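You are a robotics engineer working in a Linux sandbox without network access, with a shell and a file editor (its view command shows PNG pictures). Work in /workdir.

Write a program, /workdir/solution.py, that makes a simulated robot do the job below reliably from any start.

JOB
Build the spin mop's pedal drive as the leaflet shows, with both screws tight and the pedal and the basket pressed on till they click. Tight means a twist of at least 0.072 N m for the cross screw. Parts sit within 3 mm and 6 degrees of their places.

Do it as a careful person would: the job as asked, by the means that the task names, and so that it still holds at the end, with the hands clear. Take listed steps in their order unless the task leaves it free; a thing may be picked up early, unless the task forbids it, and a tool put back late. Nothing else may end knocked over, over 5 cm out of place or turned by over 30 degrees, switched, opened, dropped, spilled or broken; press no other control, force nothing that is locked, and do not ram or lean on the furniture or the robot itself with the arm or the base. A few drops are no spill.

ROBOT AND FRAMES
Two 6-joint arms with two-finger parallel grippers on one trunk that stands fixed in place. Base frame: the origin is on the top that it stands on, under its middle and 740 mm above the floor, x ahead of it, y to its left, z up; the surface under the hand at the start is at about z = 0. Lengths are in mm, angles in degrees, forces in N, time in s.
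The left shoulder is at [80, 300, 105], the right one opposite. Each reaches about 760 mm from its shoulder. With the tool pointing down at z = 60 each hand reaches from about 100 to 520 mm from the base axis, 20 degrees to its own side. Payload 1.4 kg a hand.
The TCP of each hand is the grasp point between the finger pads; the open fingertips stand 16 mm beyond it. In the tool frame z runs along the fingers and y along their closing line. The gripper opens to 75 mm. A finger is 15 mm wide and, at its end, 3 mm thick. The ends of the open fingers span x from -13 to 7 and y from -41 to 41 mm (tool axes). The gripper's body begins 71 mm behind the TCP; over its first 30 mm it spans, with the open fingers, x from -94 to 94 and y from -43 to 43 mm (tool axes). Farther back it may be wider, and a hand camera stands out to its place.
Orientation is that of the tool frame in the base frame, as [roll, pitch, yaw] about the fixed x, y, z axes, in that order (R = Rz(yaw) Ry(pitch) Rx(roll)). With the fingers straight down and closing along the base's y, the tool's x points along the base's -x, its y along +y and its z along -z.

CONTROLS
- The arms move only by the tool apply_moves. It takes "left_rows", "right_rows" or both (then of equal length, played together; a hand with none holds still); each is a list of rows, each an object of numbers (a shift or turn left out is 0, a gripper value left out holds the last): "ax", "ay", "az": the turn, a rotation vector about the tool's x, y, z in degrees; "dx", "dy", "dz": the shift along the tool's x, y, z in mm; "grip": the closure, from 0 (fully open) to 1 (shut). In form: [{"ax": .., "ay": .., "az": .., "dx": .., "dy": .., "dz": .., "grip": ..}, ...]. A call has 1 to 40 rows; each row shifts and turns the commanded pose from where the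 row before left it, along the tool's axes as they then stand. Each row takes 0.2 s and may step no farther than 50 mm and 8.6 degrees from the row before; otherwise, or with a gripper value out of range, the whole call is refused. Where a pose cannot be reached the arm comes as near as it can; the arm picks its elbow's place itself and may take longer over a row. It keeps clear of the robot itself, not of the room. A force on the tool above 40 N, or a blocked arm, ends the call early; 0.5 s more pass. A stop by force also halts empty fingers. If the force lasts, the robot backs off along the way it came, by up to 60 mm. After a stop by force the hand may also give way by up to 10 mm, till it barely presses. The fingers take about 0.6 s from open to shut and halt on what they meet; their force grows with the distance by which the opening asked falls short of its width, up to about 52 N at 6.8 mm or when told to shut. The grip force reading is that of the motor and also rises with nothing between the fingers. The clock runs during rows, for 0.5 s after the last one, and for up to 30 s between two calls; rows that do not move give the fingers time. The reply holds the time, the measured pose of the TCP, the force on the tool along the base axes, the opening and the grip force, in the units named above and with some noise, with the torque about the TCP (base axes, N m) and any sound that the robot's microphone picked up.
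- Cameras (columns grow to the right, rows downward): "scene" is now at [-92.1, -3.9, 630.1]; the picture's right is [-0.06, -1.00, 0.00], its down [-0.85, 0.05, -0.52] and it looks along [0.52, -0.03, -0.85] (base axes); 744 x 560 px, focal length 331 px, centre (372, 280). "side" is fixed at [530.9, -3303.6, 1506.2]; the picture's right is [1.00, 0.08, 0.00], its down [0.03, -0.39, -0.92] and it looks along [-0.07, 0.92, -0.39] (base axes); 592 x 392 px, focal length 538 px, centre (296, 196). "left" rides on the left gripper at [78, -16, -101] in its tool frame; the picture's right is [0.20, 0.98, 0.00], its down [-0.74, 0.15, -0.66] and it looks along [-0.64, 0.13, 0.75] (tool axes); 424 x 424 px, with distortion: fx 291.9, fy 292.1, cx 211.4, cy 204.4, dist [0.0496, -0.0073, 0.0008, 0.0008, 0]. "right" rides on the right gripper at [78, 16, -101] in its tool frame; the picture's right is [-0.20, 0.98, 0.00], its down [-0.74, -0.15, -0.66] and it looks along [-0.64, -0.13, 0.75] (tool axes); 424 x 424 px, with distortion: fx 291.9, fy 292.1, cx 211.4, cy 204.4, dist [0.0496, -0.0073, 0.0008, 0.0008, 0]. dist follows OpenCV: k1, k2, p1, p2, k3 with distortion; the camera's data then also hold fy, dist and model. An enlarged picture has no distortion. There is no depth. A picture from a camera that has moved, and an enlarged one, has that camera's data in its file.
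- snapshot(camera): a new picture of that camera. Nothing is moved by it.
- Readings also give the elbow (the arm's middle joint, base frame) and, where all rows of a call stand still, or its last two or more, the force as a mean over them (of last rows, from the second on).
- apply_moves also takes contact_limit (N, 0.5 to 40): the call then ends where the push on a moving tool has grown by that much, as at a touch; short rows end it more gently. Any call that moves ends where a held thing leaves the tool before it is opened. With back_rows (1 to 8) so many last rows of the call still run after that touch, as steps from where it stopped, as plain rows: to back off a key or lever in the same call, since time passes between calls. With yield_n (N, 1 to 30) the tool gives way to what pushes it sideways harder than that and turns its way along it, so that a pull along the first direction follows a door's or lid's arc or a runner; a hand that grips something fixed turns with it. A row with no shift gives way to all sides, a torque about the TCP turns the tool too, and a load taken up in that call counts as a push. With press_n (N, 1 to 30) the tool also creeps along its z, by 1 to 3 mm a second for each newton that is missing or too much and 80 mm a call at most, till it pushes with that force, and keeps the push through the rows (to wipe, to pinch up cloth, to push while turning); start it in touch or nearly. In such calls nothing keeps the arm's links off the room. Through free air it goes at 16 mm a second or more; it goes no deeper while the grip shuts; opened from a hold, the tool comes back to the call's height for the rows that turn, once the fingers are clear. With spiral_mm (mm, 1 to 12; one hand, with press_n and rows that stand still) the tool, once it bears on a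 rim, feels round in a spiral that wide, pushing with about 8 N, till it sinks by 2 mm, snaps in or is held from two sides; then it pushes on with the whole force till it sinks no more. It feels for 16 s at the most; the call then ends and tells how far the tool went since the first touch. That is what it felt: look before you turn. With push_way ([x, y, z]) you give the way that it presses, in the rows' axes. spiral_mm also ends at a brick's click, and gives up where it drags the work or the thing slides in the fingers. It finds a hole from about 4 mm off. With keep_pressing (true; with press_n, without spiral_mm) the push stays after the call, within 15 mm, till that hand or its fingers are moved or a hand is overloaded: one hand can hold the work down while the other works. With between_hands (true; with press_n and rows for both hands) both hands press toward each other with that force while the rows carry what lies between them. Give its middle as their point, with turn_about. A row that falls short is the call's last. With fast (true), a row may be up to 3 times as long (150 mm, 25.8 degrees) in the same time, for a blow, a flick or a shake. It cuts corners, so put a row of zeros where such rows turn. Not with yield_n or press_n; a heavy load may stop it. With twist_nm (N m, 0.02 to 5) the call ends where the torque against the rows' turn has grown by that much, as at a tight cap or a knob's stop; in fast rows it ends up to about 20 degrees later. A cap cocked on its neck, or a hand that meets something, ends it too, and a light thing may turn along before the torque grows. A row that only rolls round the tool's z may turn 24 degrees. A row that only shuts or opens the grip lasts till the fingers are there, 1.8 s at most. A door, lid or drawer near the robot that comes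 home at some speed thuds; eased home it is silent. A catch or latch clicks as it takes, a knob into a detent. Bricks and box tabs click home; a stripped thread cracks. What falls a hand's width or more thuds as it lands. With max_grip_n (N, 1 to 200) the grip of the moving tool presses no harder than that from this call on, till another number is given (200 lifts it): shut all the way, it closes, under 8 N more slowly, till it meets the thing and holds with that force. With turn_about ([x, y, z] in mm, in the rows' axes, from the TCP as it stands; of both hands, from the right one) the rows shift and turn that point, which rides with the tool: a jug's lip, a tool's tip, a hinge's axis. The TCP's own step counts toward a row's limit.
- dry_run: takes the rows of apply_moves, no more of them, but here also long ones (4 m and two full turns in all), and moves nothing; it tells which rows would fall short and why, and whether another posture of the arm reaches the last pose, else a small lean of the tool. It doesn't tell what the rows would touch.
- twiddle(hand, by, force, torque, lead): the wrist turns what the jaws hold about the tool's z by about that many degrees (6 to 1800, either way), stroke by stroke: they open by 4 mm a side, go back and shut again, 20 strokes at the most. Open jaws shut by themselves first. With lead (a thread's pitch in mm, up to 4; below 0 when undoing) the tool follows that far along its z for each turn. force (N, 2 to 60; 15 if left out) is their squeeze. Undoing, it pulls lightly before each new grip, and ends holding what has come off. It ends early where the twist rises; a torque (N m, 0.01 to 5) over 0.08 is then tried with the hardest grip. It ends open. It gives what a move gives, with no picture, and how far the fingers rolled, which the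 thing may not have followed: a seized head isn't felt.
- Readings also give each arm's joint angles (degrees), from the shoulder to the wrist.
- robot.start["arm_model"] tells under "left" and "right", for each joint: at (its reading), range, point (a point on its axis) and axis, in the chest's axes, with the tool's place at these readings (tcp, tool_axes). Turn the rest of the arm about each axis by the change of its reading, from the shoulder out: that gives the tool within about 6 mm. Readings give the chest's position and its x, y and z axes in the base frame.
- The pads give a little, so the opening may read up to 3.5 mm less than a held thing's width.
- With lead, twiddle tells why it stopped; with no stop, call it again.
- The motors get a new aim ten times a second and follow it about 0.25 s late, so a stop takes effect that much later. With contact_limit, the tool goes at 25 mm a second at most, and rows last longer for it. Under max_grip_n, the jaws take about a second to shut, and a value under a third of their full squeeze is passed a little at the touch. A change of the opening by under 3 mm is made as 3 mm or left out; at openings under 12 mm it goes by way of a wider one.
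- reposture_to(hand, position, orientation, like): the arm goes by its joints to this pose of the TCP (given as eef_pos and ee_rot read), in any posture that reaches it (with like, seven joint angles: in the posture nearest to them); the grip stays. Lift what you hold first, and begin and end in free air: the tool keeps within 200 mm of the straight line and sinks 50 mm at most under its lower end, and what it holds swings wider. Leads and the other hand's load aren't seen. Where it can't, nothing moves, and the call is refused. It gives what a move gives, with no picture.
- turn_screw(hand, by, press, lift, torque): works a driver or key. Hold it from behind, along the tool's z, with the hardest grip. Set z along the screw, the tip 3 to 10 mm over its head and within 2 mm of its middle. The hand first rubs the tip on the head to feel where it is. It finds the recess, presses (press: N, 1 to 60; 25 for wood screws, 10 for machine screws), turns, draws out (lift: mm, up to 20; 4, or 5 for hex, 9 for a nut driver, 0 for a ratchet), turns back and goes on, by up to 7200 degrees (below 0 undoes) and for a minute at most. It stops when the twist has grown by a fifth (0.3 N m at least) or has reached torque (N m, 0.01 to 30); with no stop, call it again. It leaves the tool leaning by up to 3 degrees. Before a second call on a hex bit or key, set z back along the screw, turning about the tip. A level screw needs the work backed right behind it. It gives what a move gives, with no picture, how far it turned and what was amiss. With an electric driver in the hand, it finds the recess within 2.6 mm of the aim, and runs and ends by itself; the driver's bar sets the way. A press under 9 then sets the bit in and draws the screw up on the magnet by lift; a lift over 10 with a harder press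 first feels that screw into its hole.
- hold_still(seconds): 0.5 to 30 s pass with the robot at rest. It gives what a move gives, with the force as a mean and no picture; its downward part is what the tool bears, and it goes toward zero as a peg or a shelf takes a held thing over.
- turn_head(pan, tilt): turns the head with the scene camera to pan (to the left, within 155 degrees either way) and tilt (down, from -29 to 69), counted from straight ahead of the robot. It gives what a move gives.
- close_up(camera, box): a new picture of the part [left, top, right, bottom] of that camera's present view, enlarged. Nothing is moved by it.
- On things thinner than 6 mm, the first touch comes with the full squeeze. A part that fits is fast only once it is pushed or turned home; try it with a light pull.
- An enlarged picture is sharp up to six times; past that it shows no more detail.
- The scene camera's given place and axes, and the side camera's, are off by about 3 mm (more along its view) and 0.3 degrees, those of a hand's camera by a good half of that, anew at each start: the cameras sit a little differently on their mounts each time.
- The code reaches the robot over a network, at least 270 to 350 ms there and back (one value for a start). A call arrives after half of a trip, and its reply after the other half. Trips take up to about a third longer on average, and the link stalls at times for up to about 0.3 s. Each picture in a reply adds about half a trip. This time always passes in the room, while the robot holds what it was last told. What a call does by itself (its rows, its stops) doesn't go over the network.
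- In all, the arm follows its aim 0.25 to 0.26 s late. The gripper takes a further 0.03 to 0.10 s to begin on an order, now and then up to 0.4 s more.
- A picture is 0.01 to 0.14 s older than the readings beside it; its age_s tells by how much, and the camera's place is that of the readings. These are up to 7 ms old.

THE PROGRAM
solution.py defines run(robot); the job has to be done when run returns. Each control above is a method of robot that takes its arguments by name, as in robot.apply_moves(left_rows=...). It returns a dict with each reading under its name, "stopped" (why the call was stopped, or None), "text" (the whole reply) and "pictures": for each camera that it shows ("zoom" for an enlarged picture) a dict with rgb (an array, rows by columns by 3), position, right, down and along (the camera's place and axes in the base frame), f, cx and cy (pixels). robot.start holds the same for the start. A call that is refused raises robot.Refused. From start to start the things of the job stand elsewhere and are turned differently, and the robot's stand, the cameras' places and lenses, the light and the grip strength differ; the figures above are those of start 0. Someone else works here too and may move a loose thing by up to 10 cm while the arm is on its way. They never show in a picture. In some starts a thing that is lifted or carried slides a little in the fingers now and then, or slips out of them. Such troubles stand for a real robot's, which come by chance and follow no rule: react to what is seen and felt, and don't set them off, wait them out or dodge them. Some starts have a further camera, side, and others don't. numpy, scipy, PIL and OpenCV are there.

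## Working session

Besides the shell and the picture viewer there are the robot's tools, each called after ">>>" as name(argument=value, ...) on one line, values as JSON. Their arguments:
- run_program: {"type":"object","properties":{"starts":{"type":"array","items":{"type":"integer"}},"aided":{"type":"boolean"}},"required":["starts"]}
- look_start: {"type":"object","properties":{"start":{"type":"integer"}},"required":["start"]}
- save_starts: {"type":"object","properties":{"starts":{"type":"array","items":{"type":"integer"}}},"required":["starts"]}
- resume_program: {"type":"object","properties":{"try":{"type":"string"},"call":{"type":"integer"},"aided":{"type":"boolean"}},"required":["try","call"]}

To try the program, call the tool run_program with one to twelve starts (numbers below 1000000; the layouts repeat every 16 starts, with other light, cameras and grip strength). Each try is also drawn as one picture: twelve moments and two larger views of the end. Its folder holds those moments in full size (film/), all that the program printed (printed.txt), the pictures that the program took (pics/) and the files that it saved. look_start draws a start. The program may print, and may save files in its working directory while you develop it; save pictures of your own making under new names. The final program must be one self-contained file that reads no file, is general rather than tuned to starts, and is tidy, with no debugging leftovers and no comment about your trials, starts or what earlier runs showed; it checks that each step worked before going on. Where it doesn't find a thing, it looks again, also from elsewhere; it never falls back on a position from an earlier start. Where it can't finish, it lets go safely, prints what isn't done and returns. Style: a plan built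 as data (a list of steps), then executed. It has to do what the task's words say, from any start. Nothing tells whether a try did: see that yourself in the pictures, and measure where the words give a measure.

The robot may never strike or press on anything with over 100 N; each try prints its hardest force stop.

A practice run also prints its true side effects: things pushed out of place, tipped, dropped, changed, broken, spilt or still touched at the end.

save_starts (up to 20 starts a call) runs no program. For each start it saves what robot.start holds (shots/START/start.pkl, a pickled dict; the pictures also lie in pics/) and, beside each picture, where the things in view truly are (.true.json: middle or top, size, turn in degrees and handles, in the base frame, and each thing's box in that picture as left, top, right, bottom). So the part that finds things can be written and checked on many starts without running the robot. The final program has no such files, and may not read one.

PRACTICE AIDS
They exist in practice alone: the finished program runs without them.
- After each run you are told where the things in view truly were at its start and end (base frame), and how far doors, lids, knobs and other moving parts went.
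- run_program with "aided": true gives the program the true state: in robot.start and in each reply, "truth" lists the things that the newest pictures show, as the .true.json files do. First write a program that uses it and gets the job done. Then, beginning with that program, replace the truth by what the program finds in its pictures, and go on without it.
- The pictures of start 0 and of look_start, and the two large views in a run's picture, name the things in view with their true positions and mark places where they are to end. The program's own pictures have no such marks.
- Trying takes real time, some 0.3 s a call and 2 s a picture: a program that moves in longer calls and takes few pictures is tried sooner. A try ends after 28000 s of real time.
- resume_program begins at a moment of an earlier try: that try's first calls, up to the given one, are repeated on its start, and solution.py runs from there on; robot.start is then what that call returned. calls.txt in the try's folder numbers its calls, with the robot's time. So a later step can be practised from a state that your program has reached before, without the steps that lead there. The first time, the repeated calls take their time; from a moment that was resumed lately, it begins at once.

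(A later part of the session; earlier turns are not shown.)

```bash
cd /workdir && cat src/k_hand.py && cat src/e_see.py
```

```text
# ---------------------------------------------------------------- choosing how to hold a thing

@dataclass
class Hold:
    """A way to move a thing: the arm, the grasp, the tool's pose in the thing's frame and the thing's pose at the end."""
    cost: float
    arm: Arm = None
    grasp: Grasp = None
    tool: np.ndarray = None
    goal: np.ndarray = None


def cheapest(holds):
    return min(holds, key=lambda hold: hold.cost, default=Hold(np.inf))


def backed_off(thing, tools, height):
    """The tool's poses, drawn back along the fingers till their tips are so high over the thing."""
    top = carry(thing.pose, thing.kind.shape.corners)[:, 2].max()
    return tools @ shift(z=np.maximum(top + height - carry(tools, FINGERTIP)[..., 2], 0) / np.minimum(tools[..., 2, 2], -0.3))


def awkward(arm, tools, others):
    """The cost of working at these poses, from which the tool must also get to the other ones."""
    q = arm.joints_for(tools)
    return strain(q) + 0.3 * strain(arm.joints_for(others)) + 2 * lean_of(tools @ pose(DOWN)) ** 2 + np.fmax(q[..., 1] - 0.9, 0)


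def goal_costs(arm, goals, grasp, which, lift):
    """The cost of letting a thing down to each goal, and of swinging it there, with each of these poses of a grasp."""
    swung = (goals[..., None, :, :] @ (spin(angle) @ grasp.poses[which]) for angle in radians(grasp.swings[::2]))
    return np.mean([awkward(arm, tools, raised(tools, lift)) for tools in swung], axis=0)


class Chooser(Mover):
    """Weighs the ways in which the hands could take a thing and set it down."""
    GAP, LET_GO, DETOUR = 5.0, 2.0, 4.0

    def crowded(self, arm, obstacles, tools, others, width):
        """The cost of having little room at these poses and on the way to the other ones."""
        ends = arm.joints_for(tools), arm.joints_for(others)
        room = np.min([self.room(arm, obstacles, ends[0] + share * (ends[1] - ends[0]), width) for share in (0, 0.4, 1)], axis=0)
        return np.where(room > -7, np.exp(-np.maximum(room, -7) / 2.5), np.inf)

    def pick_costs(self, arm, thing, grasp):
        """The cost of each of the grasp's poses; those that are askew or near one that has failed cost more."""
        tools = thing.pose @ grasp.poses
        looks = backed_off(thing, tools, 30)
        costs = grasp.cost + awkward(arm, tools, looks) + 4 * np.abs(grasp.poses[:, 2, 1]) + 8 * np.abs(tools[:, 2, 1])
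        can = np.isfinite(costs)
        if can.any():
            costs[can] += self.crowded(arm, self.obstacles(arm, thing), tools[can], looks[can], grasp.width + 2 * self.GAP)
        for hand, tool in thing.tried:
            costs += 3 * (hand == arm.hand) * np.exp(-(norm(to_twist(inv(tool) @ tools)[:, 3:], axis=1) / 0.6) ** 2)
        return costs

    def ways(self, thing, grasps):
        """For each arm and grasp, the cost of taking the thing with each pose. A thing in a hand can only stay as it is held."""
        if not isinstance(thing.parent, Arm):
            return {(arm, grasp): self.pick_costs(arm, thing, grasp) for arm in self.arms.values() for grasp in grasps}
        held = [replace(grasp) for grasp in grasps if grasp.width == thing.parent.grasp.width]
        for grasp in held:
            grasp.poses = inv(thing.place)[None]
        return {(thing.parent, grasp): np.zeros(1) for grasp in held}

    def best_hold(self, arm, thing, grasp, pick_costs, goals, lift):
        """The arm's cheapest way to take the thing and to let it down by 'lift' mm to one of the goals."""
        can, best = np.flatnonzero(np.isfinite(pick_costs)), Hold(np.inf)
        costs = pick_costs[can] + goal_costs(arm, goals, grasp, can, lift)
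        order = np.argsort(costs, axis=None)[:min(np.isfinite(costs).sum(), 1500)]
        obstacles = self.obstacles(arm, thing)
        for first in range(0, len(order), 100):
            i, j = np.unravel_index(order[first:first + 100], costs.shape)
            if costs[i[0], j[0]] > best.cost:
                break
            tools = goals[i] @ spin(radians(grasp.swings))[:, None] @ grasp.poses[can[j]]
            total = costs[i, j] + self.crowded(arm, obstacles, tools, raised(tools, lift), grasp.width + 2 * self.LET_GO).max(0)
            k = np.argmin(total)
            if total[k] < best.cost:
                best = Hold(total[k], arm, grasp, grasp.poses[can[j[k]]], goals[i[k]])
        return best

    def choose_hold(self, thing, goals, lift, grasp):
        return cheapest(self.best_hold(arm, thing, way, costs, goals, lift) for (arm, way), costs in self.ways(thing, [grasp]).items())

    def room_at(self, thing, spots, *but):
        """The room that the thing would have around it if it lay at these poses."""
        cell, corner = 5.0, np.array([-100.0, -700.0])
        grid = np.dstack([np.dstack(np.indices((180, 280))) * cell + corner, np.full((180, 280), 20.0)])
        rooms = self.obstacles(self.arms["left"], thing, *but).room(grid, 0, over_table=False)
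        i, j = np.moveaxis(((carry(spots, thing.kind.footprint)[..., :2] - corner) / cell).round().clip(0, [179, 279]).astype(int), -1, 0)
        return rooms[i, j].min(-1)

    def free_spots(self, thing, turns):
        """Poses in which the thing could lie on the table clear of all else, and the room that it would have there."""
        lying = pose(at=-carry(thing.kind.lie, thing.kind.shape.centre) * [1, 1, 0]) @ thing.kind.lie
        x, y = (axis.ravel() for axis in np.mgrid[140:480:20, -440:441:20])
        spots = (shift(x, y)[:, None] @ spin(np.linspace(0, 2 * pi, turns, endpoint=False)) @ lying).reshape(-1, 4, 4)
        room = self.room_at(thing, spots)
        return spots[room > 22], room[room > 22]

    def choose_relay(self, thing, goals, lift, last):
        """The best hold for laying the thing down on the table somewhere, from where the grasp 'last' takes it to a goal."""
        spots, room = self.free_spots(thing, 4 if last.yaws is ANY_WAY else 18)
        some = self.dice.permutation(len(spots))[:1200]
        spots, room, start = spots[some], room[some], (thing.place, thing.parent, thing.spot)
        picks = self.ways(thing, thing.kind.grasps)

        def costs_at_spots(arm, grasp, before):
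            few = np.argsort(before)[:24]
            tools = spots[:, None] @ grasp.poses[few]
            return (awkward(arm, tools, raised(tools, 40)) + before[few]).min(1)

        costs = np.min([costs_at_spots(*way, before) for way, before in picks.items()], axis=0) + np.exp(2 - room / 15)
        costs += np.min([costs_at_spots(arm, last, goal_costs(arm, goals, last, ..., lift).min(0)) for arm in self.arms.values()], axis=0)
        holds, tried, thing.tried = [], thing.tried, []
        for spot in spots[np.argsort(costs)[:min(20, np.isfinite(costs).sum())]]:
            holds.append(cheapest(self.best_hold(arm, thing, grasp, before, spot[None], 40) for (arm, grasp), before in picks.items()))
            thing.put(spot)
            holds[-1].cost += self.choose_hold(thing, goals, lift, last).cost + self.DETOUR
            thing.place, thing.parent, thing.spot = start
        thing.tried = tried
        return cheapest(holds)
# ---------------------------------------------------------------- pictures

def tint(colour, rgb):
    """How much white-balanced pixels (the table is 1, 1, 1) look like the colour, from 0 to 1."""
    r, g, b = rgb[..., 0], rgb[..., 1], rgb[..., 2]
    level = (r + g + b) / 3 + 0.05
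    pale = np.clip((0.5 - (rgb.max(-1) - rgb.min(-1)) / level) / 0.2, 0, 1)
    if colour == "teal":
        value = (np.minimum(g, b + 0.1 * level) - r - 1.5 * np.maximum(0, b - g - 0.12 * level)) / level / 0.55
    elif colour == "yellow":
        value = (np.minimum(r, g / 0.8) - b) / level / 0.9 * np.clip((g / (r + 0.01) - 0.66) / 0.08, 0, 1)
    elif colour == "wood":
        value = (r - b) / level / 0.55 * np.clip((g / (r + 0.01) - 0.48) / 0.08, 0, 1)
    elif colour == "red":
        value = (r - 1.35 * np.maximum(g, b)) / level / 0.7
    elif colour == "blue":
        value = (b - np.maximum(r, 1.15 * g)) / level / 0.45
    elif colour == "black":
        value = (0.85 - level) / 0.4 * pale
    elif colour == "dark":
        value = (0.62 - level) / 0.25
    elif colour == "handle":
        value = tint("red", rgb) + tint("black", rgb)
    else:
        value = (level - 0.85) / 0.6 * pale
    return np.clip(value, 0, 1)


def sample(image, pixels):
    """Bilinear values of the image at a grid of pixels."""
    grid = pixels.astype(np.float32)
    return cv2.remap(image, grid[..., 0], grid[..., 1], cv2.INTER_LINEAR, borderMode=cv2.BORDER_REPLICATE)


def blurred(image, sigma):
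    return cv2.GaussianBlur(image, (0, 0), sigma)


def slopes(image):
    return [cv2.Sobel(image, cv2.CV_32F, 1 - k, k, scale=1 / 8) for k in (0, 1)]


def level_and_chroma(rgb):
    r, g, b = cv2.split(rgb)
    return (r + g + b) / 3, cv2.max(cv2.max(r, g), b) - cv2.min(cv2.min(r, g), b)


class View:
    """An undistorted picture with its lens; 'pose' is the best guess of where the camera stood."""

    def __init__(self, picture, where, white=None, covers=(), camera=None):
        self.raw, self.camera = picture["rgb"], camera
        self.f, self.centre = float(picture["f"]), np.array([picture["cx"], picture["cy"]]) - 0.5
        self.size = np.array(self.raw.shape[1::-1])
        self.pose, self.covers = where, covers
        self.white = self.table_colour() if white is None else white
        self.rgb = self.raw.astype(np.float32) / self.white.astype(np.float32)
        self.tints, self.levels = {}, {}

    def table_colour(self):
        """The commonest grey that is not dark."""
        pixels = cv2.blur(self.raw, (5, 5))[::4, ::4].reshape(-1, 3).astype(float)
        grey = pixels[(np.ptp(pixels, axis=1) < 0.22 * pixels.mean(1)) & (pixels.mean(1) > 75)]
        return np.median(grey, axis=0) if len(grey) > 50 else np.full(3, 135.0)

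    @cached_property
    def grain(self):
        """The slope that mere noise gives."""
        return float(np.median(norm(np.dstack(slopes(blurred(self.rgb[-560:, -744:], 0.9)))[::3, ::3], axis=2)))

    @cached_property
    def free(self):
        """The pixels that none of the covering outlines (the robot's own body) takes."""
        mask = np.ones(self.raw.shape[:2], np.uint8)
        for points in self.covers:
            ahead = points[points[:, 2] > 10]
            if len(ahead) > 2:
                cv2.fillConvexPoly(mask, cv2.convexHull(self.pixel(ahead).clip(-2e4, 2e4).round().astype(np.int32)), 0)
        return mask

    @cached_property
    def speckle(self):
        """Small grey marks on grey ground, as bare metal makes them."""
        level, chroma = level_and_chroma(blurred(self.rgb, 0.7))
        grey = chroma < 0.3 * level + 0.03
        ground, chroma = level_and_chroma(cv2.medianBlur(self.raw, 31) / self.white.astype(np.float32))
        return np.clip(np.abs(level / (ground + 0.02) - 1) / 0.25 - 0.15, 0, 1) * (grey & (chroma < 0.25 * ground))

    @cached_property
    def strange(self):
        """The pixels that show neither the bare table nor a shadow on it."""
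        level, chroma = level_and_chroma(blurred(self.rgb, 1.2))
        return cv2.morphologyEx(((chroma > 0.22 * level) | (level < 0.42)).astype(np.uint8), cv2.MORPH_OPEN, np.ones((3, 3)))

    def tinted(self, colour):
        if colour not in self.tints:
            self.tints = {colour: np.vstack([tint(colour, rows) for rows in np.array_split(blurred(self.rgb, 0.7), 8)])}
        return self.tints[colour]

    def features(self, colour, scale):
        """At a reduced scale: the edges' direction (as a doubled angle) and the slope of the tint."""
        if (colour, scale) not in self.levels:
            small = cv2.resize(self.rgb, None, fx=scale, fy=scale, interpolation=cv2.INTER_AREA)
            gx, gy = slopes(blurred(small, 0.6))
            strength = (gx * gx + gy * gy).sum(2)
            layers = [layer.sum(2) / (strength + 0.04 ** 2) for layer in (gx * gx - gy * gy, 2 * gx * gy)]
            layers += [-3 * g for g in slopes(tint(colour, small))] if colour else [0 * strength] * 2
            free = cv2.resize(self.free, small.shape[1::-1], interpolation=cv2.INTER_NEAREST)
            self.levels[colour, scale] = blurred(np.dstack(layers) * free[..., None], 0.7)
        return self.levels[colour, scale]

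    def pixel(self, local):
        return self.centre + self.f * local[..., :2] / np.maximum(local[..., 2:], 1.0)

    def project(self, points):
        return self.pixel(carry(inv(self.pose), points))

    def ball(self, centre, radius):
        """The middle and the radius, in pixels, of a ball."""
        local = carry(inv(self.pose), centre)
        return self.pixel(local), radius * self.f * norm(local) / max(local[2], 30) ** 2

    def around(self, centre, radius):
        """The part of the view that shows a ball."""
        middle, reach = self.ball(centre, radius)
        (left, top), (right, bottom) = (middle + [[-reach - 16], [reach + 16]]).clip(0, self.size).astype(int)
        cx, cy = self.centre + 0.5 - [left, top]
        return View({"rgb": self.raw[top:bottom, left:right], "f": self.f, "cx": cx, "cy": cy}, self.pose, self.white, self.covers, self.camera)

    def rays(self, pixels):
        offsets = (np.asarray(pixels, float) - self.centre) / self.f
        return np.concatenate([offsets, np.ones_like(offsets[..., :1])], -1) @ self.pose[:3, :3].T

    def on_level(self, pixels, z):
        ways = self.rays(pixels)
        return self.pose[:3, 3] + ways * ((z - self.pose[2, 3]) / np.minimum(ways[..., 2:], -1e-3))

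    def is_near(self, points):
        """Whether the camera can judge what is at these points; those of the hands are short-sighted."""
        return norm(points - self.pose[:3, 3], axis=-1) < (440 if self.camera in SIDES else np.inf)

    def shows(self, pixels, margin=3):
        column, row = np.moveaxis(pixels.round().clip(0, self.size - 1).astype(int), -1, 0)
        return ((pixels > margin) & (pixels < self.size - 1 - margin)).all(-1) & (self.free[row, column] > 0)


class Edges:
    """The edge points of a shape at the pose T that a view shows, given other things that may hide them."""

    def __init__(self, view, shape, T, others=(), most=500):
        self.view, self.shape = view, shape
        points, tangents, n1, n2, kind = shape.marks
        eye = carry(inv(T), view.pose[:3, 3])
        ways = unit(eye - points)
        f1, f2 = (n1 * ways).sum(1), (n2 * ways).sum(1)
        contour = np.where(kind == WIRE, True, (f1 * f2 < 0) & (kind != OPENING))
        use = contour | np.where(kind == OPENING, f2 > 0.2, (f1 > 0) & (f2 > 0) & (kind == SHARP))
        use &= np.abs((tangents * ways).sum(1)) < 0.97
        pick = np.flatnonzero(use)
        pick = pick[np.linspace(0, len(pick) - 1, min(len(pick), 3 * most)).astype(int)]
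        points, tangents, n1, n2, kind, ways, contour = (x[pick] for x in (points, tangents, n1, n2, kind, ways, contour))
        outward = unit(np.cross(tangents, ways))
        outward *= np.sign(np.where(kind == WIRE, n1[:, 2], (outward * (n1 + n2)).sum(1)) + 1e-9)[:, None]
        points = points + outward * np.abs(n1[:, 2:]) * (kind == WIRE)[:, None]
        lifted = points + 0.12 * outward * contour[:, None] + 0.3 * ways
        shown = ~shape.hides(lifted, ways)
        whole = shown.sum()
        shown &= view.shows(view.project(carry(T, points)))
        for other, place in others:
            into = inv(place) @ T
            shown[shown] = ~other.hides(carry(into, lifted[shown]), ways[shown] @ into[:3, :3].T)
        self.share = shown.sum() / max(whole, 1)
        keep = np.flatnonzero(shown)
        keep = keep[np.linspace(0, len(keep) - 1, min(len(keep), most)).astype(int)]
        self.index = pick[keep]
        self.points, self.tangents, self.outward = points[keep], tangents[keep], outward[keep]
        gap = 0.2 + 2.5 * norm(eye - shape.centre) / view.f
        self.outline = contour[keep] & ~shape.hides(self.points + gap * self.outward + 60 * ways[keep], -ways[keep])

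    def drawn(self, local):
        """Pixels and outward normals of the points, with the shape at this pose in the camera's frame."""
        at = self.view.pixel(carry(local, self.points))
        along = self.view.pixel(carry(local, self.points + 0.1 * self.tangents)) - at
        normal = unit(along[:, ::-1] * [1, -1])
        out = self.view.pixel(carry(local, self.points + 0.1 * self.outward)) - at
        return at, normal * np.sign((normal * out).sum(1) + 1e-12)[:, None]

    def search(self, local, reach):
        """Looks along each point's normal for the picture's edge: its pixel, the normal and a weight."""
        at, normal = self.drawn(local)
        steps = np.arange(-np.ceil(reach) - 4, np.ceil(reach) + 4.1, 0.5)
        line = at[:, None] + normal[:, None] * steps[:, None]
        side = (normal[:, ::-1] * [1, -1])[:, None]
        colours = sum(sample(self.view.rgb, line + k * side) for k in (-1, 0, 1)) / 3
        slope = norm(gaussian_filter1d(colours, 1.6, axis=1, order=1), axis=2) * 2
        score = slope / (slope + 0.12)
        if self.shape.colour:
            own = sample(self.view.tinted(self.shape.colour), line)
            inner, outer = np.roll(own, 5, 1), np.roll(own, -5, 1)
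            change = np.clip(inner - outer, 0, 1)
            score *= np.where(self.outline[:, None], 0.15 + 0.85 * change, 0.1 + 0.4 * np.maximum(inner, outer))
        peak = (slope >= np.roll(slope, 1, 1)) & (slope > np.roll(slope, -1, 1)) & (np.abs(steps) <= reach)
        best = np.argmax(score * peak * np.exp(-0.5 * (steps / (0.7 * reach)) ** 2), axis=1).clip(1, len(steps) - 2)
        rows = np.arange(len(at))
        left, mid, right = slope[rows, best - 1], slope[rows, best], slope[rows, best + 1]
        offset = steps[best] + 0.25 * np.clip((right - left) / np.maximum(2 * mid - left - right, 1e-6), -2, 2)
        found = at + normal * offset[:, None]
        clear = peak[rows, best] & (mid > max(0.012, 2.2 * min(self.view.grain, 0.015))) & self.view.shows(found, 2)
        return found, normal, score[rows, best] * clear

    def terms(self, local, found, normal, weight, spread):
        """Normal equations for a twist of the shape in its own frame, and the points' misses in pixels."""
        p = carry(local, self.points)
        miss = ((found - self.view.pixel(p)) * normal).sum(1)
        pull = np.c_[normal, -(normal * p[:, :2]).sum(1) / p[:, 2]] * (self.view.f / p[:, 2:]) @ local[:3, :3]
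        J = np.c_[pull, np.cross(self.points, pull)]
        w = weight * np.clip(1 - (miss / spread) ** 2, 0, 1) ** 2
        return (J.T * w) @ J, J.T @ (w * miss), miss


@dataclass
class Fit:
    """A shape fitted to a picture: its pose, the share of its outline and of all its edges that the picture
    bears out, the share of them that is in sight, and the information on the pose."""
    view: View
    pose: np.ndarray
    outline: float = 0.0
    edges: float = 0.0
    share: float = 0.0
    information: np.ndarray = field(default_factory=lambda: np.zeros((6, 6)))

    def __post_init__(self):
        self.local = inv(self.view.pose) @ self.pose
        self.merit = (self.outline + self.edges) / 2

    def unrolled(self, up):
        """The fit of a coil, told for a frame that has its z towards 'up'. A roll looks much like a shift along the coil,
        which is therefore in doubt by another mm."""
        roll = spin(np.arctan2(*up @ self.pose[:3, [0, 2]]), 1)
        H = adjoint(roll).T @ self.information @ adjoint(roll)
        return replace(self, pose=self.pose @ roll, information=H - np.outer(H[1], H[1]) / (H[1, 1] + 1))

    def covariance(self, shape):
        """The doubt of the pose, with that which flaws of the shape add, most of all to its distance."""
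        depth = (inv(self.local)[:3, 3] - shape.centre) * shape.flaw / shape.radius
        flaws = np.diag(np.r_[[0.1] * 3, [shape.flaw / shape.radius] * 3] ** 2) + np.pad(np.outer(depth, depth), (0, 3))
        return np.linalg.inv(self.information + np.diag(doubt(100, 60) ** -2)) + flaws


def stiffness_of(shape, T, spread, axes):
    """The information on a twist of the shape at T, given the doubt of its middle along and about the axes."""
    into = adjoint(pose(axes.T @ T[:3, :3]) @ pose(at=-shape.centre))
    return into.T @ np.diag(1 / spread ** 2) @ into


def fit(view, shape, start, spread, reach, others=(), axes=np.eye(3)):
    """Refines a pose on the edges. 'spread' is the start's doubt along and about the axes;
    'reach' is how far, in mm, the edges are sought at first."""
    stiffness, T = stiffness_of(shape, start, spread, axes), start
    for stage, share in enumerate((1, 0.7, 0.45, 0.25, 0.12, 0, 0)):
        if stage in (0, 2, 5):
            edges = Edges(view, shape, T, others)
            if len(edges.points) < 12:
                return Fit(view, start)
        local = inv(view.pose) @ T
        pixels = max(2.5, min(45, share * reach * view.f / max(carry(local, shape.centre)[2], 50)))
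        found, normal, weight = edges.search(local, pixels)
        trust = min(1, 150 / len(weight)) / (0.15 * pixels) ** 2
        for narrow in (1.6, 1.0, 0.7):
            H, push, miss = edges.terms(inv(view.pose) @ T, found, normal, weight * trust, narrow * pixels)
            T = T @ from_twist(np.linalg.solve(H + stiffness, push - stiffness @ to_twist(inv(start) @ T)))
    borne = (np.abs(miss) < 1.3) & (weight > 0.03)
    outline = (borne & (weight > 0.05))[edges.outline].mean() if edges.outline.sum() > 12 else borne.mean()
    return Fit(view, T, outline, borne.mean(), edges.share, H)


def sweep(view, shape, T, reach, others=(), level=True):
    """Slides the shape's edges over the picture by up to 'reach' mm. Gives the best score and the pose there,
    at the same height or, if not 'level', at the same distance."""
    edges = Edges(view, shape, T, others, 250)
    if len(edges.points) < 12:
        return 0.0, T
    local = inv(view.pose) @ T
    middle = carry(local, shape.centre)
    scale = 2 ** (np.round(2 * np.log2(min(1, max(middle[2], 50) / (view.f * shape.grain * 0.8)))) / 2)
    at, normal = edges.drawn(local)
    at = ((at + 0.5) * scale - 0.5).round().astype(int)
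    low, span = at.min(0), int(reach * view.f / max(middle[2], 50) * scale) + 1
    template = np.zeros((*(at.max(0) - low + 1)[::-1], 4), np.float32)
    nx, ny = normal.T
    np.add.at(template, tuple((at - low).T[::-1]), np.c_[nx * nx - ny * ny, 2 * nx * ny, normal * edges.outline[:, None]])
    window = cv2.warpAffine(view.features(shape.colour, scale), np.float32([[1, 0, span - low[0]], [0, 1, span - low[1]]]),
                            (template.shape[1] + 2 * span, template.shape[0] + 2 * span), flags=cv2.INTER_NEAREST)
    _, score, _, best = cv2.minMaxLoc(cv2.matchTemplate(window, template, cv2.TM_CCORR) / len(at))
    pixel, centre = view.pixel(middle) + (np.array(best) - span) / scale, carry(T, shape.centre)
    there = view.on_level(pixel, centre[2]) if level else view.pose[:3, 3] + view.rays(pixel) * middle[2]
    return score, pose(at=there - centre) @ T


def locate(view, shape, starts, reach, spread, others=(), axes=np.eye(3), level=True):
    """The best fit of a shape from several start poses, each of which may be off by 'reach' mm."""
    swept = sorted((sweep(view, shape, T, reach, others, level) for T in starts), key=lambda s: -s[0])
    if reach > 15:
        near = carry(swept[0][1], shape.centre)
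        swept = [sweep(view, shape, pose(at=near - carry(T, shape.centre)) @ T, 0.3 * shape.radius + 3, others, level) for T in starts]
        swept.sort(key=lambda s: -s[0])
    fits = [fit(view, shape, T, spread, 1.5 * shape.grain + 0.03 * shape.radius, others, axes) for T in [starts[0]] + [T for _, T in swept[:3]]]
    return max(fits, key=lambda f: f.merit * min(1, 0.5 + f.share / 0.3) + 0.02 * (f is fits[0]))
```

```bash
cd /workdir && cat src/m_job.py src/o_work.py
```

```text
# ---------------------------------------------------------------- putting the drive together

@dataclass
class Step:
    """One line of the plan: what is done with which part, and what shows that it has worked, if the action does not see to that.
    The part's seat is given on its host, with the number of turns about z that suit it alike, the height over it at which the part
    first meets something, the height from which it is let down, the part that it must fit to, and how far off it may end."""
    text: str
    action: object
    check: object
    part: str
    host: str = "housing"
    seat: tuple = None
    turns: int = 1
    entry: float = 0.0
    lift: float = 0.0
    mate: str = None
    play: tuple = (2.5, 2.5, 3.0)
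    grasp: Grasp = None


class Builder(Handler):
    """Puts the parts in their places. SPIN is how far the assembly turns along whenever a screw comes to its end."""
    SEATED, LOOSE = doubt([1.5, 1.5, 0.2], [0.2, 0.2, 2]), doubt([1.5, 1.5, 2], [1.5, 1.5, 3])
    SPIN = radians(7)

    def __init__(self, robot, plan):
        super().__init__(robot)
        self.plan = plan

    def seats(self, step):
        """The poses on its host in which a part fits to its mate as that now lies."""
        at, phase = np.array(step.seat, float), 0.0
        mate = self.things.get(step.mate)
        if mate and mate.parent is self.things[step.host]:
            yaw = yaw_of(mate.place)
            phase = {"spindle": pi + pi / 12 - yaw * 22 / 12, "white gear": pi / 28 - (yaw - pi) * 10 / 28,
                     "basket": yaw + SQUARE_PHASE, "pedal": yaw}.get(step.part, 0.0)
            if step.part == "spring":
                at[1] += (mate.place[1, 3] - BAR_AT_STOP) / 2
            if step.part in ("pedal", "basket"):
                at[:2] = carry(mate.place, [*(PEG if step.part == "pedal" else (0, 0)), 0])[:2]
        return shift(*at) @ spin(phase + np.linspace(0, 2 * pi, step.turns, endpoint=False))

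    def seat(self, step):
        """That seat which is turned most like the part."""
        seats, now = self.seats(step), inv(self.things[step.host].pose) @ self.things[step.part].pose
        return seats[np.argmin(np.abs(wrap(yaw_of(seats) - yaw_of(now))))]

    def offset(self, step):
        """The part's shift and turn from its seat."""
        return to_twist(inv(self.things[step.host].pose @ self.seat(step)) @ self.things[step.part].pose)

    # ------------------------------------------------------------ the work's place

    def step_costs(self, step, sites):
        """Roughly how awkward a step would be with the housing at these poses; any hold can be had by way of the table."""
        thing, seats = self.things[step.part], self.seats(step)
        grasp = step.grasp or thing.kind.grasps[0]
        every = 2 if len(seats) > 30 else max(1, len(seats) // 4)
        goals, costs = sites[:, None] @ shift(z=COVER_SEAT * (step.host == "cover")) @ seats[::every], []
        for arm in self.arms.values():
            picks = np.full(len(grasp.poses), np.inf) if thing.root.place is None else self.pick_costs(arm, thing, grasp)
            picks = np.minimum(picks, thing.kind.patience - 1)
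            few = np.argsort(picks)[:10 if grasp.yaws is ANY_WAY else None]
            costs.append(np.concatenate([(picks[few] + goal_costs(arm, goals[k:k + 40], grasp, few, step.lift)).min((1, 2))
                                         for k in range(0, len(goals), 40)]))
        return np.min(costs, axis=0).clip(0, 40)

    def room_for_work(self, sites, *but):
        housing = self.things["housing"]
        return self.room_at(housing, sites, *but, *(thing for thing in self.known() if thing.root is housing.root))

    def ranked(self, step, sites, costs):
        """The order in which sites of the housing suit the steps from this one on, given their costs so far.
        They must still do when the assembly has turned along with its screws."""
        steps = [later for later in dropwhile(lambda done: done.text != step.text, self.plan) if later.seat]
        screwing = [k for k, later in enumerate(steps) if later.host == "cover" and not later.entry] + [len(steps)]
        spun = sites @ flat(POSTS[0][0], 0, -self.SPIN * (len(screwing) - 1)) @ shift(-POSTS[0][0])
        costs = costs + np.exp(2 - self.room_for_work(spun, *(self.things[later.part] for later in steps[:screwing[0]])) / 14)
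        for k, later in enumerate(steps):
            likely = costs < costs.min() + 15
            costs[likely] += np.max([self.step_costs(later, poses[likely]) for poses in (sites, spun)[:1 + (k > screwing[0])]], axis=0)
            costs[~likely] = np.inf
        say('sites', len(sites), 'stay', costs[0], 'best', costs[(order := np.argsort(costs))[:3]], sites[order[0]][:2, 3], degrees(yaw_of(sites[order[0]])), [round(float(self.step_costs(s, sites[order[:1]])[0]), 1) for s in steps])
        return np.argsort(costs)

    def draw_near(self, step):
        """Sets the housing where the hands can best work on it."""
        housing = self.things[step.part]
        sites, room = self.free_spots(housing, 12)
        some = self.dice.permutation(len(sites))[:900]
        sites, costs = sites[some], np.exp(3.2 - room[some] / 14)
        if not housing.parent:
            sites, costs = np.r_[[housing.pose], sites], np.r_[-3, costs]
        order = self.ranked(step, sites, costs)
        for k in order[:30]:
            if k == 0 and not housing.parent:
                return
            hold = self.choose_hold(housing, sites[k][None], 40, housing.kind.grasps[0])
            if hold.cost < 12:
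                self.pick(housing, hold)
                return self.lay_down(hold.arm, hold.goal)
        hold = self.fetch(housing, sites[order[:5]], 40, housing.kind.grasps[0])
        self.lay_down(hold.arm, hold.goal)

    def slide_work(self, step):
        """Slides the assembly over the table, by its cover or a post, to a place nearby that suits the steps from this one on."""
        for arm in self.arms.values():
            if arm.load:
                self.put_aside(arm)
        work = self.things["housing"].root
        moves = self.dice.uniform(-1, 1, (1500, 3)) * [130, 130, 1] * self.dice.uniform(0.3, 1, (1500, 1))
        ways = flat(*(np.r_[work.pose[:2, 3], yaw_of(work.pose)] + np.linspace(0, 1, 7)[:, None] * moves[:, None]).T)
        room = np.array([self.room_for_work(poses) for poses in ways])
        clear = np.flatnonzero(room.min(0) >= min(room[0, 0], 10))[:700]
        sites, costs = ways[-1, clear], np.exp(3.2 - room[-1, clear] / 14) + norm(moves[clear] * [1, 1, 100], axis=1) / 60
        grasps = work.kind.grasps if work.name == "cover" else [Grasp((*at, 31.5), 3.5, 12, ANY_WAY, force=52) for at in POSTS]
        picks = self.ways(work, grasps)
        for site in sites[self.ranked(step, sites, costs)[:30]] if len(sites) else ():
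            hold = cheapest(self.best_hold(arm, work, grasp, cost, site[None] @ work.kind.lie, 12) for (arm, grasp), cost in picks.items())
            if hold.cost < 15:
                self.seize(work, hold)
                with suppress(Trouble):
                    hold.arm.line(raised(hold.goal, -2.5) @ inv(work.place), 6, free=False)
                self.let_go(hold.arm, None)
                return self.see(hold.arm, work, 12)

    # ------------------------------------------------------------ looking at the work

    def looks_at(self, thing, slants=(12, 62)):
        """Three views of a part on the assembly, the first from where the working hand is if that will do."""
        arm = self.arms[self.working]
        arm = self.other(arm) if arm.load else arm
        for again in range(3):
            local = carry(inv(self.camera(arm.hand)), thing.middle)
            slant = degrees(np.arccos(unit(self.camera(arm.hand)[:3, 3] - thing.middle)[2]))
            if again or norm(local) > 260 or norm(local[:2]) > 0.6 * local[2] or slant < slants[0]:
                self.travel(arm, self.vantage(arm, thing.middle, (160, 210), 2.0 * again, slants))
            self.see(arm, thing.root, 6)
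            yield self.picture(arm.hand, thing.middle, thing.kind.shape.radius + 8)

    def is_seated(self, step):
        """Whether the part is seen to lie on its seat."""
        thing, host = self.things[step.part], self.things[step.host]
        if thing.parent is not host:
            return False
        seat, lean = self.seat(step), 17 * (step.part == "spring")
        for view in self.looks_at(thing):
            if self.sight_rider(view, thing, [host.pose @ seat, *thing.turned(host.pose[:3, 0], lean, 17)], 4, self.LOOSE):
                off = to_twist(inv(seat) @ thing.place)
                say('seated?', rel(self, step))
                if (np.abs(off[:3]) < step.play).all() and np.ptp(np.cross(off[3:], thing.kind.shape.corners) @ UP) < 6:
                    thing.place = seat @ flat(off[0], off[1], off[5])
                    return True
        return False

    def gap_below(self, view, cover, housing):
        """How far the cover is from lying on the housing, or from the height that it would have there if that is not made out."""
        others, spread = self.hiding(view, housing, cover.middle), doubt([0.3, 0.3, 2], 0.3)
        under = max((fit(view, housing.kind.shape, cover.pose @ shift(z=-COVER_SEAT - gap), spread, 2, others) for gap in (0, 4)), key=lambda f: f.merit)
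        say('under', under.merit, (inv(under.pose) @ cover.pose)[2, 3], cover.pose[2, 3], degrees(lean_of(cover.pose)))
        return (inv(under.pose) @ cover.pose if under.merit > self.GOOD else cover.pose)[2, 3] - COVER_SEAT

    def is_closed(self, step):
        """Whether the cover is seen to lie low and level on the housing. From then on it is the cover that shows where both are."""
        cover, housing, arm = self.things[step.part], self.things[step.host], self.arms[self.working]
        for again in range(3 * (cover.parent is housing)):
            self.travel(arm, self.vantage(arm, carry(housing.pose, [-20, -20, 40]), (210, 270), 2.0 * again))
            view = self.picture(arm.hand, housing.middle, 120)
            top = self.fitted(view, cover, [housing.pose @ shift(*step.seat), *cover.turned(UP, 6)], 10, doubt(3, 2))
            if top.merit > self.GOOD:
                cover.place = inv(housing.pose) @ top.pose
                if abs(self.gap_below(view, cover, housing)) < 2.2 and lean_of(top.pose) < radians(1.1):
                    cover.kind.lie = shift(*step.seat)
                    cover.put(top.pose)
                    housing.put(inv(cover.kind.lie), cover)
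                    break
        return housing.parent is cover

    def is_fast(self, step):
        return self.things[step.part].fast and self.things[step.part].parent is self.things[step.host]

    def inspect(self, thing, turned=0):
        """Finds just how a seated part lies, which may have turned by so many degrees."""
        if not any(self.sight_rider(view, thing, thing.turned(UP, turned, 6), 3, self.SEATED) for view in self.looks_at(thing)):
            raise Trouble(f"the {thing.name} cannot be made out")

    def is_at_stop(self, step):
        """Whether the bar is seen in its channel, neither short of the front stop nor on top of it."""
        bar = self.things[step.part]
        if not self.is_seated(step):
            return False
        self.inspect(bar)
        say('bar at', bar.place[:3, 3])
        return abs(bar.place[1, 3] - BAR_AT_STOP) < 1.5

    # ------------------------------------------------------------ putting parts in

    def over(self, arm, step, height, nudge=(0, 0)):
        """The tool's pose that has the load so high over its seat."""
        return raised(self.things[step.host].pose @ shift(*nudge) @ self.seat(step), height) @ inv(arm.load.place)

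    def bring(self, step):
        """Fetches the part and holds it over its seat. Gives the arm."""
        thing, host = self.things[step.part], self.things[step.host]
        if step.mate and thing.parent is not host:
            self.inspect(self.things[step.mate], 42 * (step.part == "basket"))
        hold = self.fetch(thing, host.pose @ self.seats(step), step.lift, step.grasp or thing.kind.grasps[0])
        arm, seat = hold.arm, inv(host.pose) @ hold.goal
        tool = hold.goal @ inv(thing.place)
        self.travel(arm, self.peephole(arm, host.root, raised(tool, step.lift)), then=ALL_ROUND @ tool)
        self.see_load(arm)
        self.see(arm, host.root, 8)
        if norm(thing.pose[:2, 3] - hold.goal[:2, 3]) > 20:
            arm.line(raised(host.pose @ seat, step.lift) @ inv(thing.place))
        say(step.part, arm.hand, 'tilt', degrees(lean_of(arm.pose @ pose(DOWN))), 'q', degrees(arm.q).round())
        return arm

    def line_up(self, arm, step, height, nudge=(0, 0)):
        """Brings the load to where the shoulder alone lets it down to this height over its seat."""
        arm.hover(self.over(arm, step, height, nudge), 6)
        self.see(arm, self.things[step.host].root, 4)
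        arm.settle(self.over(arm, step, height, nudge), arm.load.place[:3, 3], arm.load.kind.shape.radius)
        say('lined up', height, rel(self, step))

    def sink_to(self, arm, step, height):
        """Lets the load down towards this height over its seat, and gives the height at which it stays."""
        stays = height + arm.sink(self.over(arm, step, height), arm.load.place[:3, 3])
        say('sunk', height, rel(self, step), arm.force)
        arm.check_grip()
        return stays

    def thread_on(self, arm, step, depth, beyond=3.0, wide=0.9):
        """Lets the load down till it is that deep past its first contact. While it catches on something, it is tried
        so many mm wide of its seat, all round; the shift that has worked is given."""
        for nudge in np.r_[np.zeros((2, 2)), ring(0, 0, wide, 5)[[0, 2, 4, 1, 3]]]:
            self.line_up(arm, step, step.entry, nudge)
            if self.sink_to(arm, step, step.entry - depth - beyond) < step.entry - depth:
                return nudge
            arm.rise(8)
            self.see_load(arm)
        arm.line(self.over(arm, step, step.lift), 6)
        self.put_aside(arm)
        raise Trouble(f"the {step.part} does not go into its place")

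    def leave_on(self, arm, step):
        """Lets go of the load, unless its host has been moved away from under it."""
        host = self.things[step.host]
        self.see(arm, host.root, 4)
        if norm(self.offset(step)[:2]) > 10:
            raise Trouble(f"the {host.name} has moved")
        self.let_go(arm, host)

    def lay_bar(self, step):
        """Lets the bar down to the floor of its channel and slides it to the front stop, which leaves room for the spring."""
        arm = self.bring(step)
        self.thread_on(arm, step, 5, 2)
        for _ in range(3):
            arm.line(self.over(arm, step, 0, (0, -6.5)), 1.5, free=False)
            self.see(arm, self.things[step.host], 4)
            say('slid', rel(self, step))
            if step.seat[1] + self.offset(step)[1] < BAR_AT_STOP + 0.3:
                break
        self.leave_on(arm, step)

    def ease_in(self, step):
        """Slides a spring that leans on the bar or the wall towards its lower end, so that it drops in. Tells whether that was done."""
        spring, housing, off = self.things[step.part], self.things[step.host], self.offset(step)
        if spring.parent is not housing or (np.abs(off[[0, 1, 5]]) > [3.5, 9, radians(15)]).any() or abs(off[3]) < radians(8):
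            return False
        way = self.seat(step)[:3, 1] * (-3 * np.sign(off[3]) - off[1])
        hold = self.choose_hold(spring, housing.pose @ shift(*way) @ spring.place[None], 10, spring.kind.grasps[0])
        say('ease in', way, hold.cost)
        if hold.cost < 25:
            self.seize(spring, hold)
            hold.arm.line(shift(*housing.pose[:3, :3] @ way) @ hold.arm.pose, 1.5, free=False)
            say('eased', rel(self, step))
            self.let_go(hold.arm, housing)
        return hold.cost < 25

    def lay_spring(self, step):
        """Lays the spring behind the bar. One that can only be taken by its ends is let go a few mm over its seat."""
        spring, housing = self.things[step.part], self.things[step.host]
        if len(spring.tried) % 4 < 3 and self.ease_in(step):
            return
        across, endwise = (self.choose_hold(spring, housing.pose @ self.seats(step), step.lift, grasp) for grasp in spring.kind.grasps)
        if across.cost > 25 and endwise.cost < spring.kind.patience:
            step = replace(step, seat=np.add(step.seat, [0, 0, 4]), entry=step.entry - 4, grasp=spring.kind.grasps[1])
        arm = self.bring(step)
        self.thread_on(arm, step, step.entry - 2.5, wide=1.4)
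        self.leave_on(arm, step)

    def jiggle(self, arm, step, turns, pivot=(0, 0, 0)):
        """Lets the threaded load down, turning it to and fro about its pivot where it sticks, and gives the height at which it stays.
        'turns' has for some heights the angles, in degrees, that are tried while it is above them."""
        height = self.sink_to(arm, step, -3)
        tool, about = arm.pose, pose(at=carry(arm.load.pose, pivot))
        for level, angle in [(level, angle) for level, angles in turns.items() for angle in radians(angles)]:
            if height > level:
                tool = about @ spin(angle) @ inv(about) @ tool
                arm.line(raised(tool, arm.pose[2, 3] - tool[2, 3] - 2.5), 12, free=False)
                height = self.sink_to(arm, step, -3)
        return height

    def mount_gear(self, step):
        """Threads a gear on its pin, and turns it while its teeth stand on those of its neighbours."""
        arm = self.bring(step)
        self.thread_on(arm, step, 3)
        arm.line(self.over(arm, step, 6), 2.5, free=False)
        self.jiggle(arm, step, {6.5: [7, -14, 25, -36, 45, -50], 3: [2, -4, 4]})
        self.leave_on(arm, step)

    def close_cover(self, step):
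        """Lets the cover down over the spindle and its collars over the posts."""
        arm = self.bring(step)
        nudge = self.thread_on(arm, step, 3, wide=2.8)
        arm.line(self.over(arm, step, 7, nudge), 2.5, free=False)
        self.jiggle(arm, step, {1.5: [1.5, -3, 4, -5, 6, -7]}, (PINS["spindle"], AXLE_Y, 0))
        self.leave_on(arm, step)

    def stand_screw(self, step):
        """Leads a screw through the cover into its post, and lets it slide the last few mm to the thread."""
        arm = self.bring(step)
        self.thread_on(arm, step, 3.9, 1.9, 1.1)
        if self.offset(step)[2] < 1:
            arm.rise(3 - self.offset(step)[2])
        self.leave_on(arm, step)

    def press_in_grip(self, arm, step):
        """Sets the load on its peg and presses ever harder till it clicks or would slide in the fingers."""
        thing = arm.load
        self.thread_on(arm, step, 2)
        arm.pressed = thing
        _dump(self, step.part + ' on')
        if self.jiggle(arm, step, {5: [5, -10, 16, -22, 29, -36]}) > 5:
            raise Trouble(f"the {step.part} does not slide on its peg")
        posture = arm.joints_for(self.over(arm, step, 1))
        for force in range(8, 25, 4):
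            if not thing.fast:
                arm.push(posture, thing.place[:3, 3], force)
                say('press', force, rel(self, step), arm.force, thing.fast)

    def press_on_top(self, arm, thing):
        """Presses on the middle of a thing with the fingertips, ever harder till it clicks."""
        corner = FINGERTIP + 5 * X * np.clip(-10 * arm.pose[2, 0], -1, 1)
        tool = inv(thing.pose) @ pose(arm.pose[:3, :3], carry(thing.pose, PRESSED_AT[thing.name] * UP)) @ pose(at=-corner)
        arm.set_fingers(7)
        self.see(arm, thing.root, 4)
        arm.hover(thing.pose @ tool, 7)
        arm.settle(thing.pose @ tool, corner, within=0.9)
        arm.sink(raised(thing.pose @ tool, -5), corner, 1.0)
        posture = arm.q
        for force in range(16, 37, 5):
            if not thing.fast:
                arm.push(posture, corner, force)
                say('press on top', force, carry(inv(thing.pose) @ arm.pose, corner), arm.force, thing.fast)
        arm.relax()
        arm.rise(8)
        arm.line(backed_off(thing, arm.pose, 25), 6)

    def press_on(self, step):
        """Presses a part on its square peg. One that has borne more than any such fit takes need only be seen in its place."""
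        thing, host = self.things[step.part], self.things[step.host]
        if not thing.fast:
            self.press_in_grip(self.bring(step), step)
        arm = self.arms[self.working]
        if arm.load:
            self.let_go(arm, host)
        thing.put(self.seat(step), host)
        if not thing.fast:
            self.press_on_top(arm, thing)
            thing.fast = thing.fast or self.is_seated(step)
# ---------------------------------------------------------------- working through the plan

class Worker(Fitter):
    """Does each step till it has worked, and sorts things out between the attempts."""
    ATTEMPTS = 8

    def find(self, things):
        """Makes sure that it is known where the things are."""
        if any(thing.root.place is None for thing in things):
            self.take_stock(things)
        for thing in things:
            if thing.root.place is None:
                raise Missing(f"the {thing.root.name} is nowhere to be seen")

    def recover(self, step, trouble):
        """Lifts the hands clear after a mishap, and gives up what is no longer known."""
        reply, host = self.robot.hold_still(seconds=0.5), self.things[step.host]
        for arm in self.arms.values():
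            arm.read(reply)
            arm.refresh()
            arm.station = None
            if arm.load and (arm.load.fast or not arm.grips):
                thing, arm.load = arm.load, None
                if step.entry and thing.name == step.part and host.root.place is not None and norm(self.offset(step)[:2]) < 15:
                    thing.put(self.seat(step), host)
                else:
                    thing.put(None)
            with suppress(Trouble, self.robot.Refused):
                if arm.grasp and arm.grips and not arm.load:
                    arm.set_fingers(arm.grasp.width + 2 * self.LET_GO)
                if min(arm.pose[2, 3], arm.load.pose[2, 3] if arm.load else np.inf) < 85:
                    arm.line(raised(arm.pose, 40), 5, free=False)
        part = self.things[step.part]
        if isinstance(trouble, Lost) or part.place is not None and not part.parent and part.askew:
            thing = trouble.thing if isinstance(trouble, Lost) else part
            place, parent = thing.place, thing.parent
            thing.put(None)
            if parent:
                self.take_stock([thing], 3)
                if thing.place is None:
                    thing.put(place, parent)

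    def perform(self, step):
        stuck = 0
        for attempt in range(self.ATTEMPTS):
            try:
                self.find([self.things[name] for name in (step.part, step.host, step.mate) if name])
                if attempt and step.check and step.check(self, step):
                    return
                if stuck == 2:
                    stuck = -1
                    self.slide_work(step)
                step.action(self, step)
                if step.check and not step.check(self, step):
                    raise Trouble(f"the {step.part} is not seen in its place")
                return
            except Missing:
                raise
            except Exception as trouble:
                print(f"Trying to {step.text}: {trouble}.")
                say('TROUBLE', trouble, '' if isinstance(trouble, Trouble) else _tb.format_exc())
                stuck += not isinstance(trouble, Lost)
                self.recover(step, trouble)
        raise Trouble(f"{self.ATTEMPTS} attempts have failed")

    def get_ready(self):
        """Finds the things and calibrates both arms on them."""
        self.take_stock([self.things[step.part] for step in self.plan])
        for arm in self.arms.values():
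            with suppress(Trouble):
                self.acquaint(arm)

    def wind_up(self):
        """Empties the hands, sees the screwdriver back in its place and folds the arms up."""
        back = next(step for step in self.plan if step.action is Fitter.put_back)
        for arm, _ in product(self.arms.values(), range(3)):
            with suppress(Exception):
                if arm.load and arm.load.name != back.part:
                    self.put_aside(arm)
        with suppress(Exception):
            if self.things[back.part].place is None or not self.is_back(back):
                self.perform(back)
        for arm in 2 * [self.arms[self.working], self.other(self.arms[self.working])]:
            with suppress(Exception):
                if arm.load:
                    self.put_aside(arm)
                self.park(arm)
```

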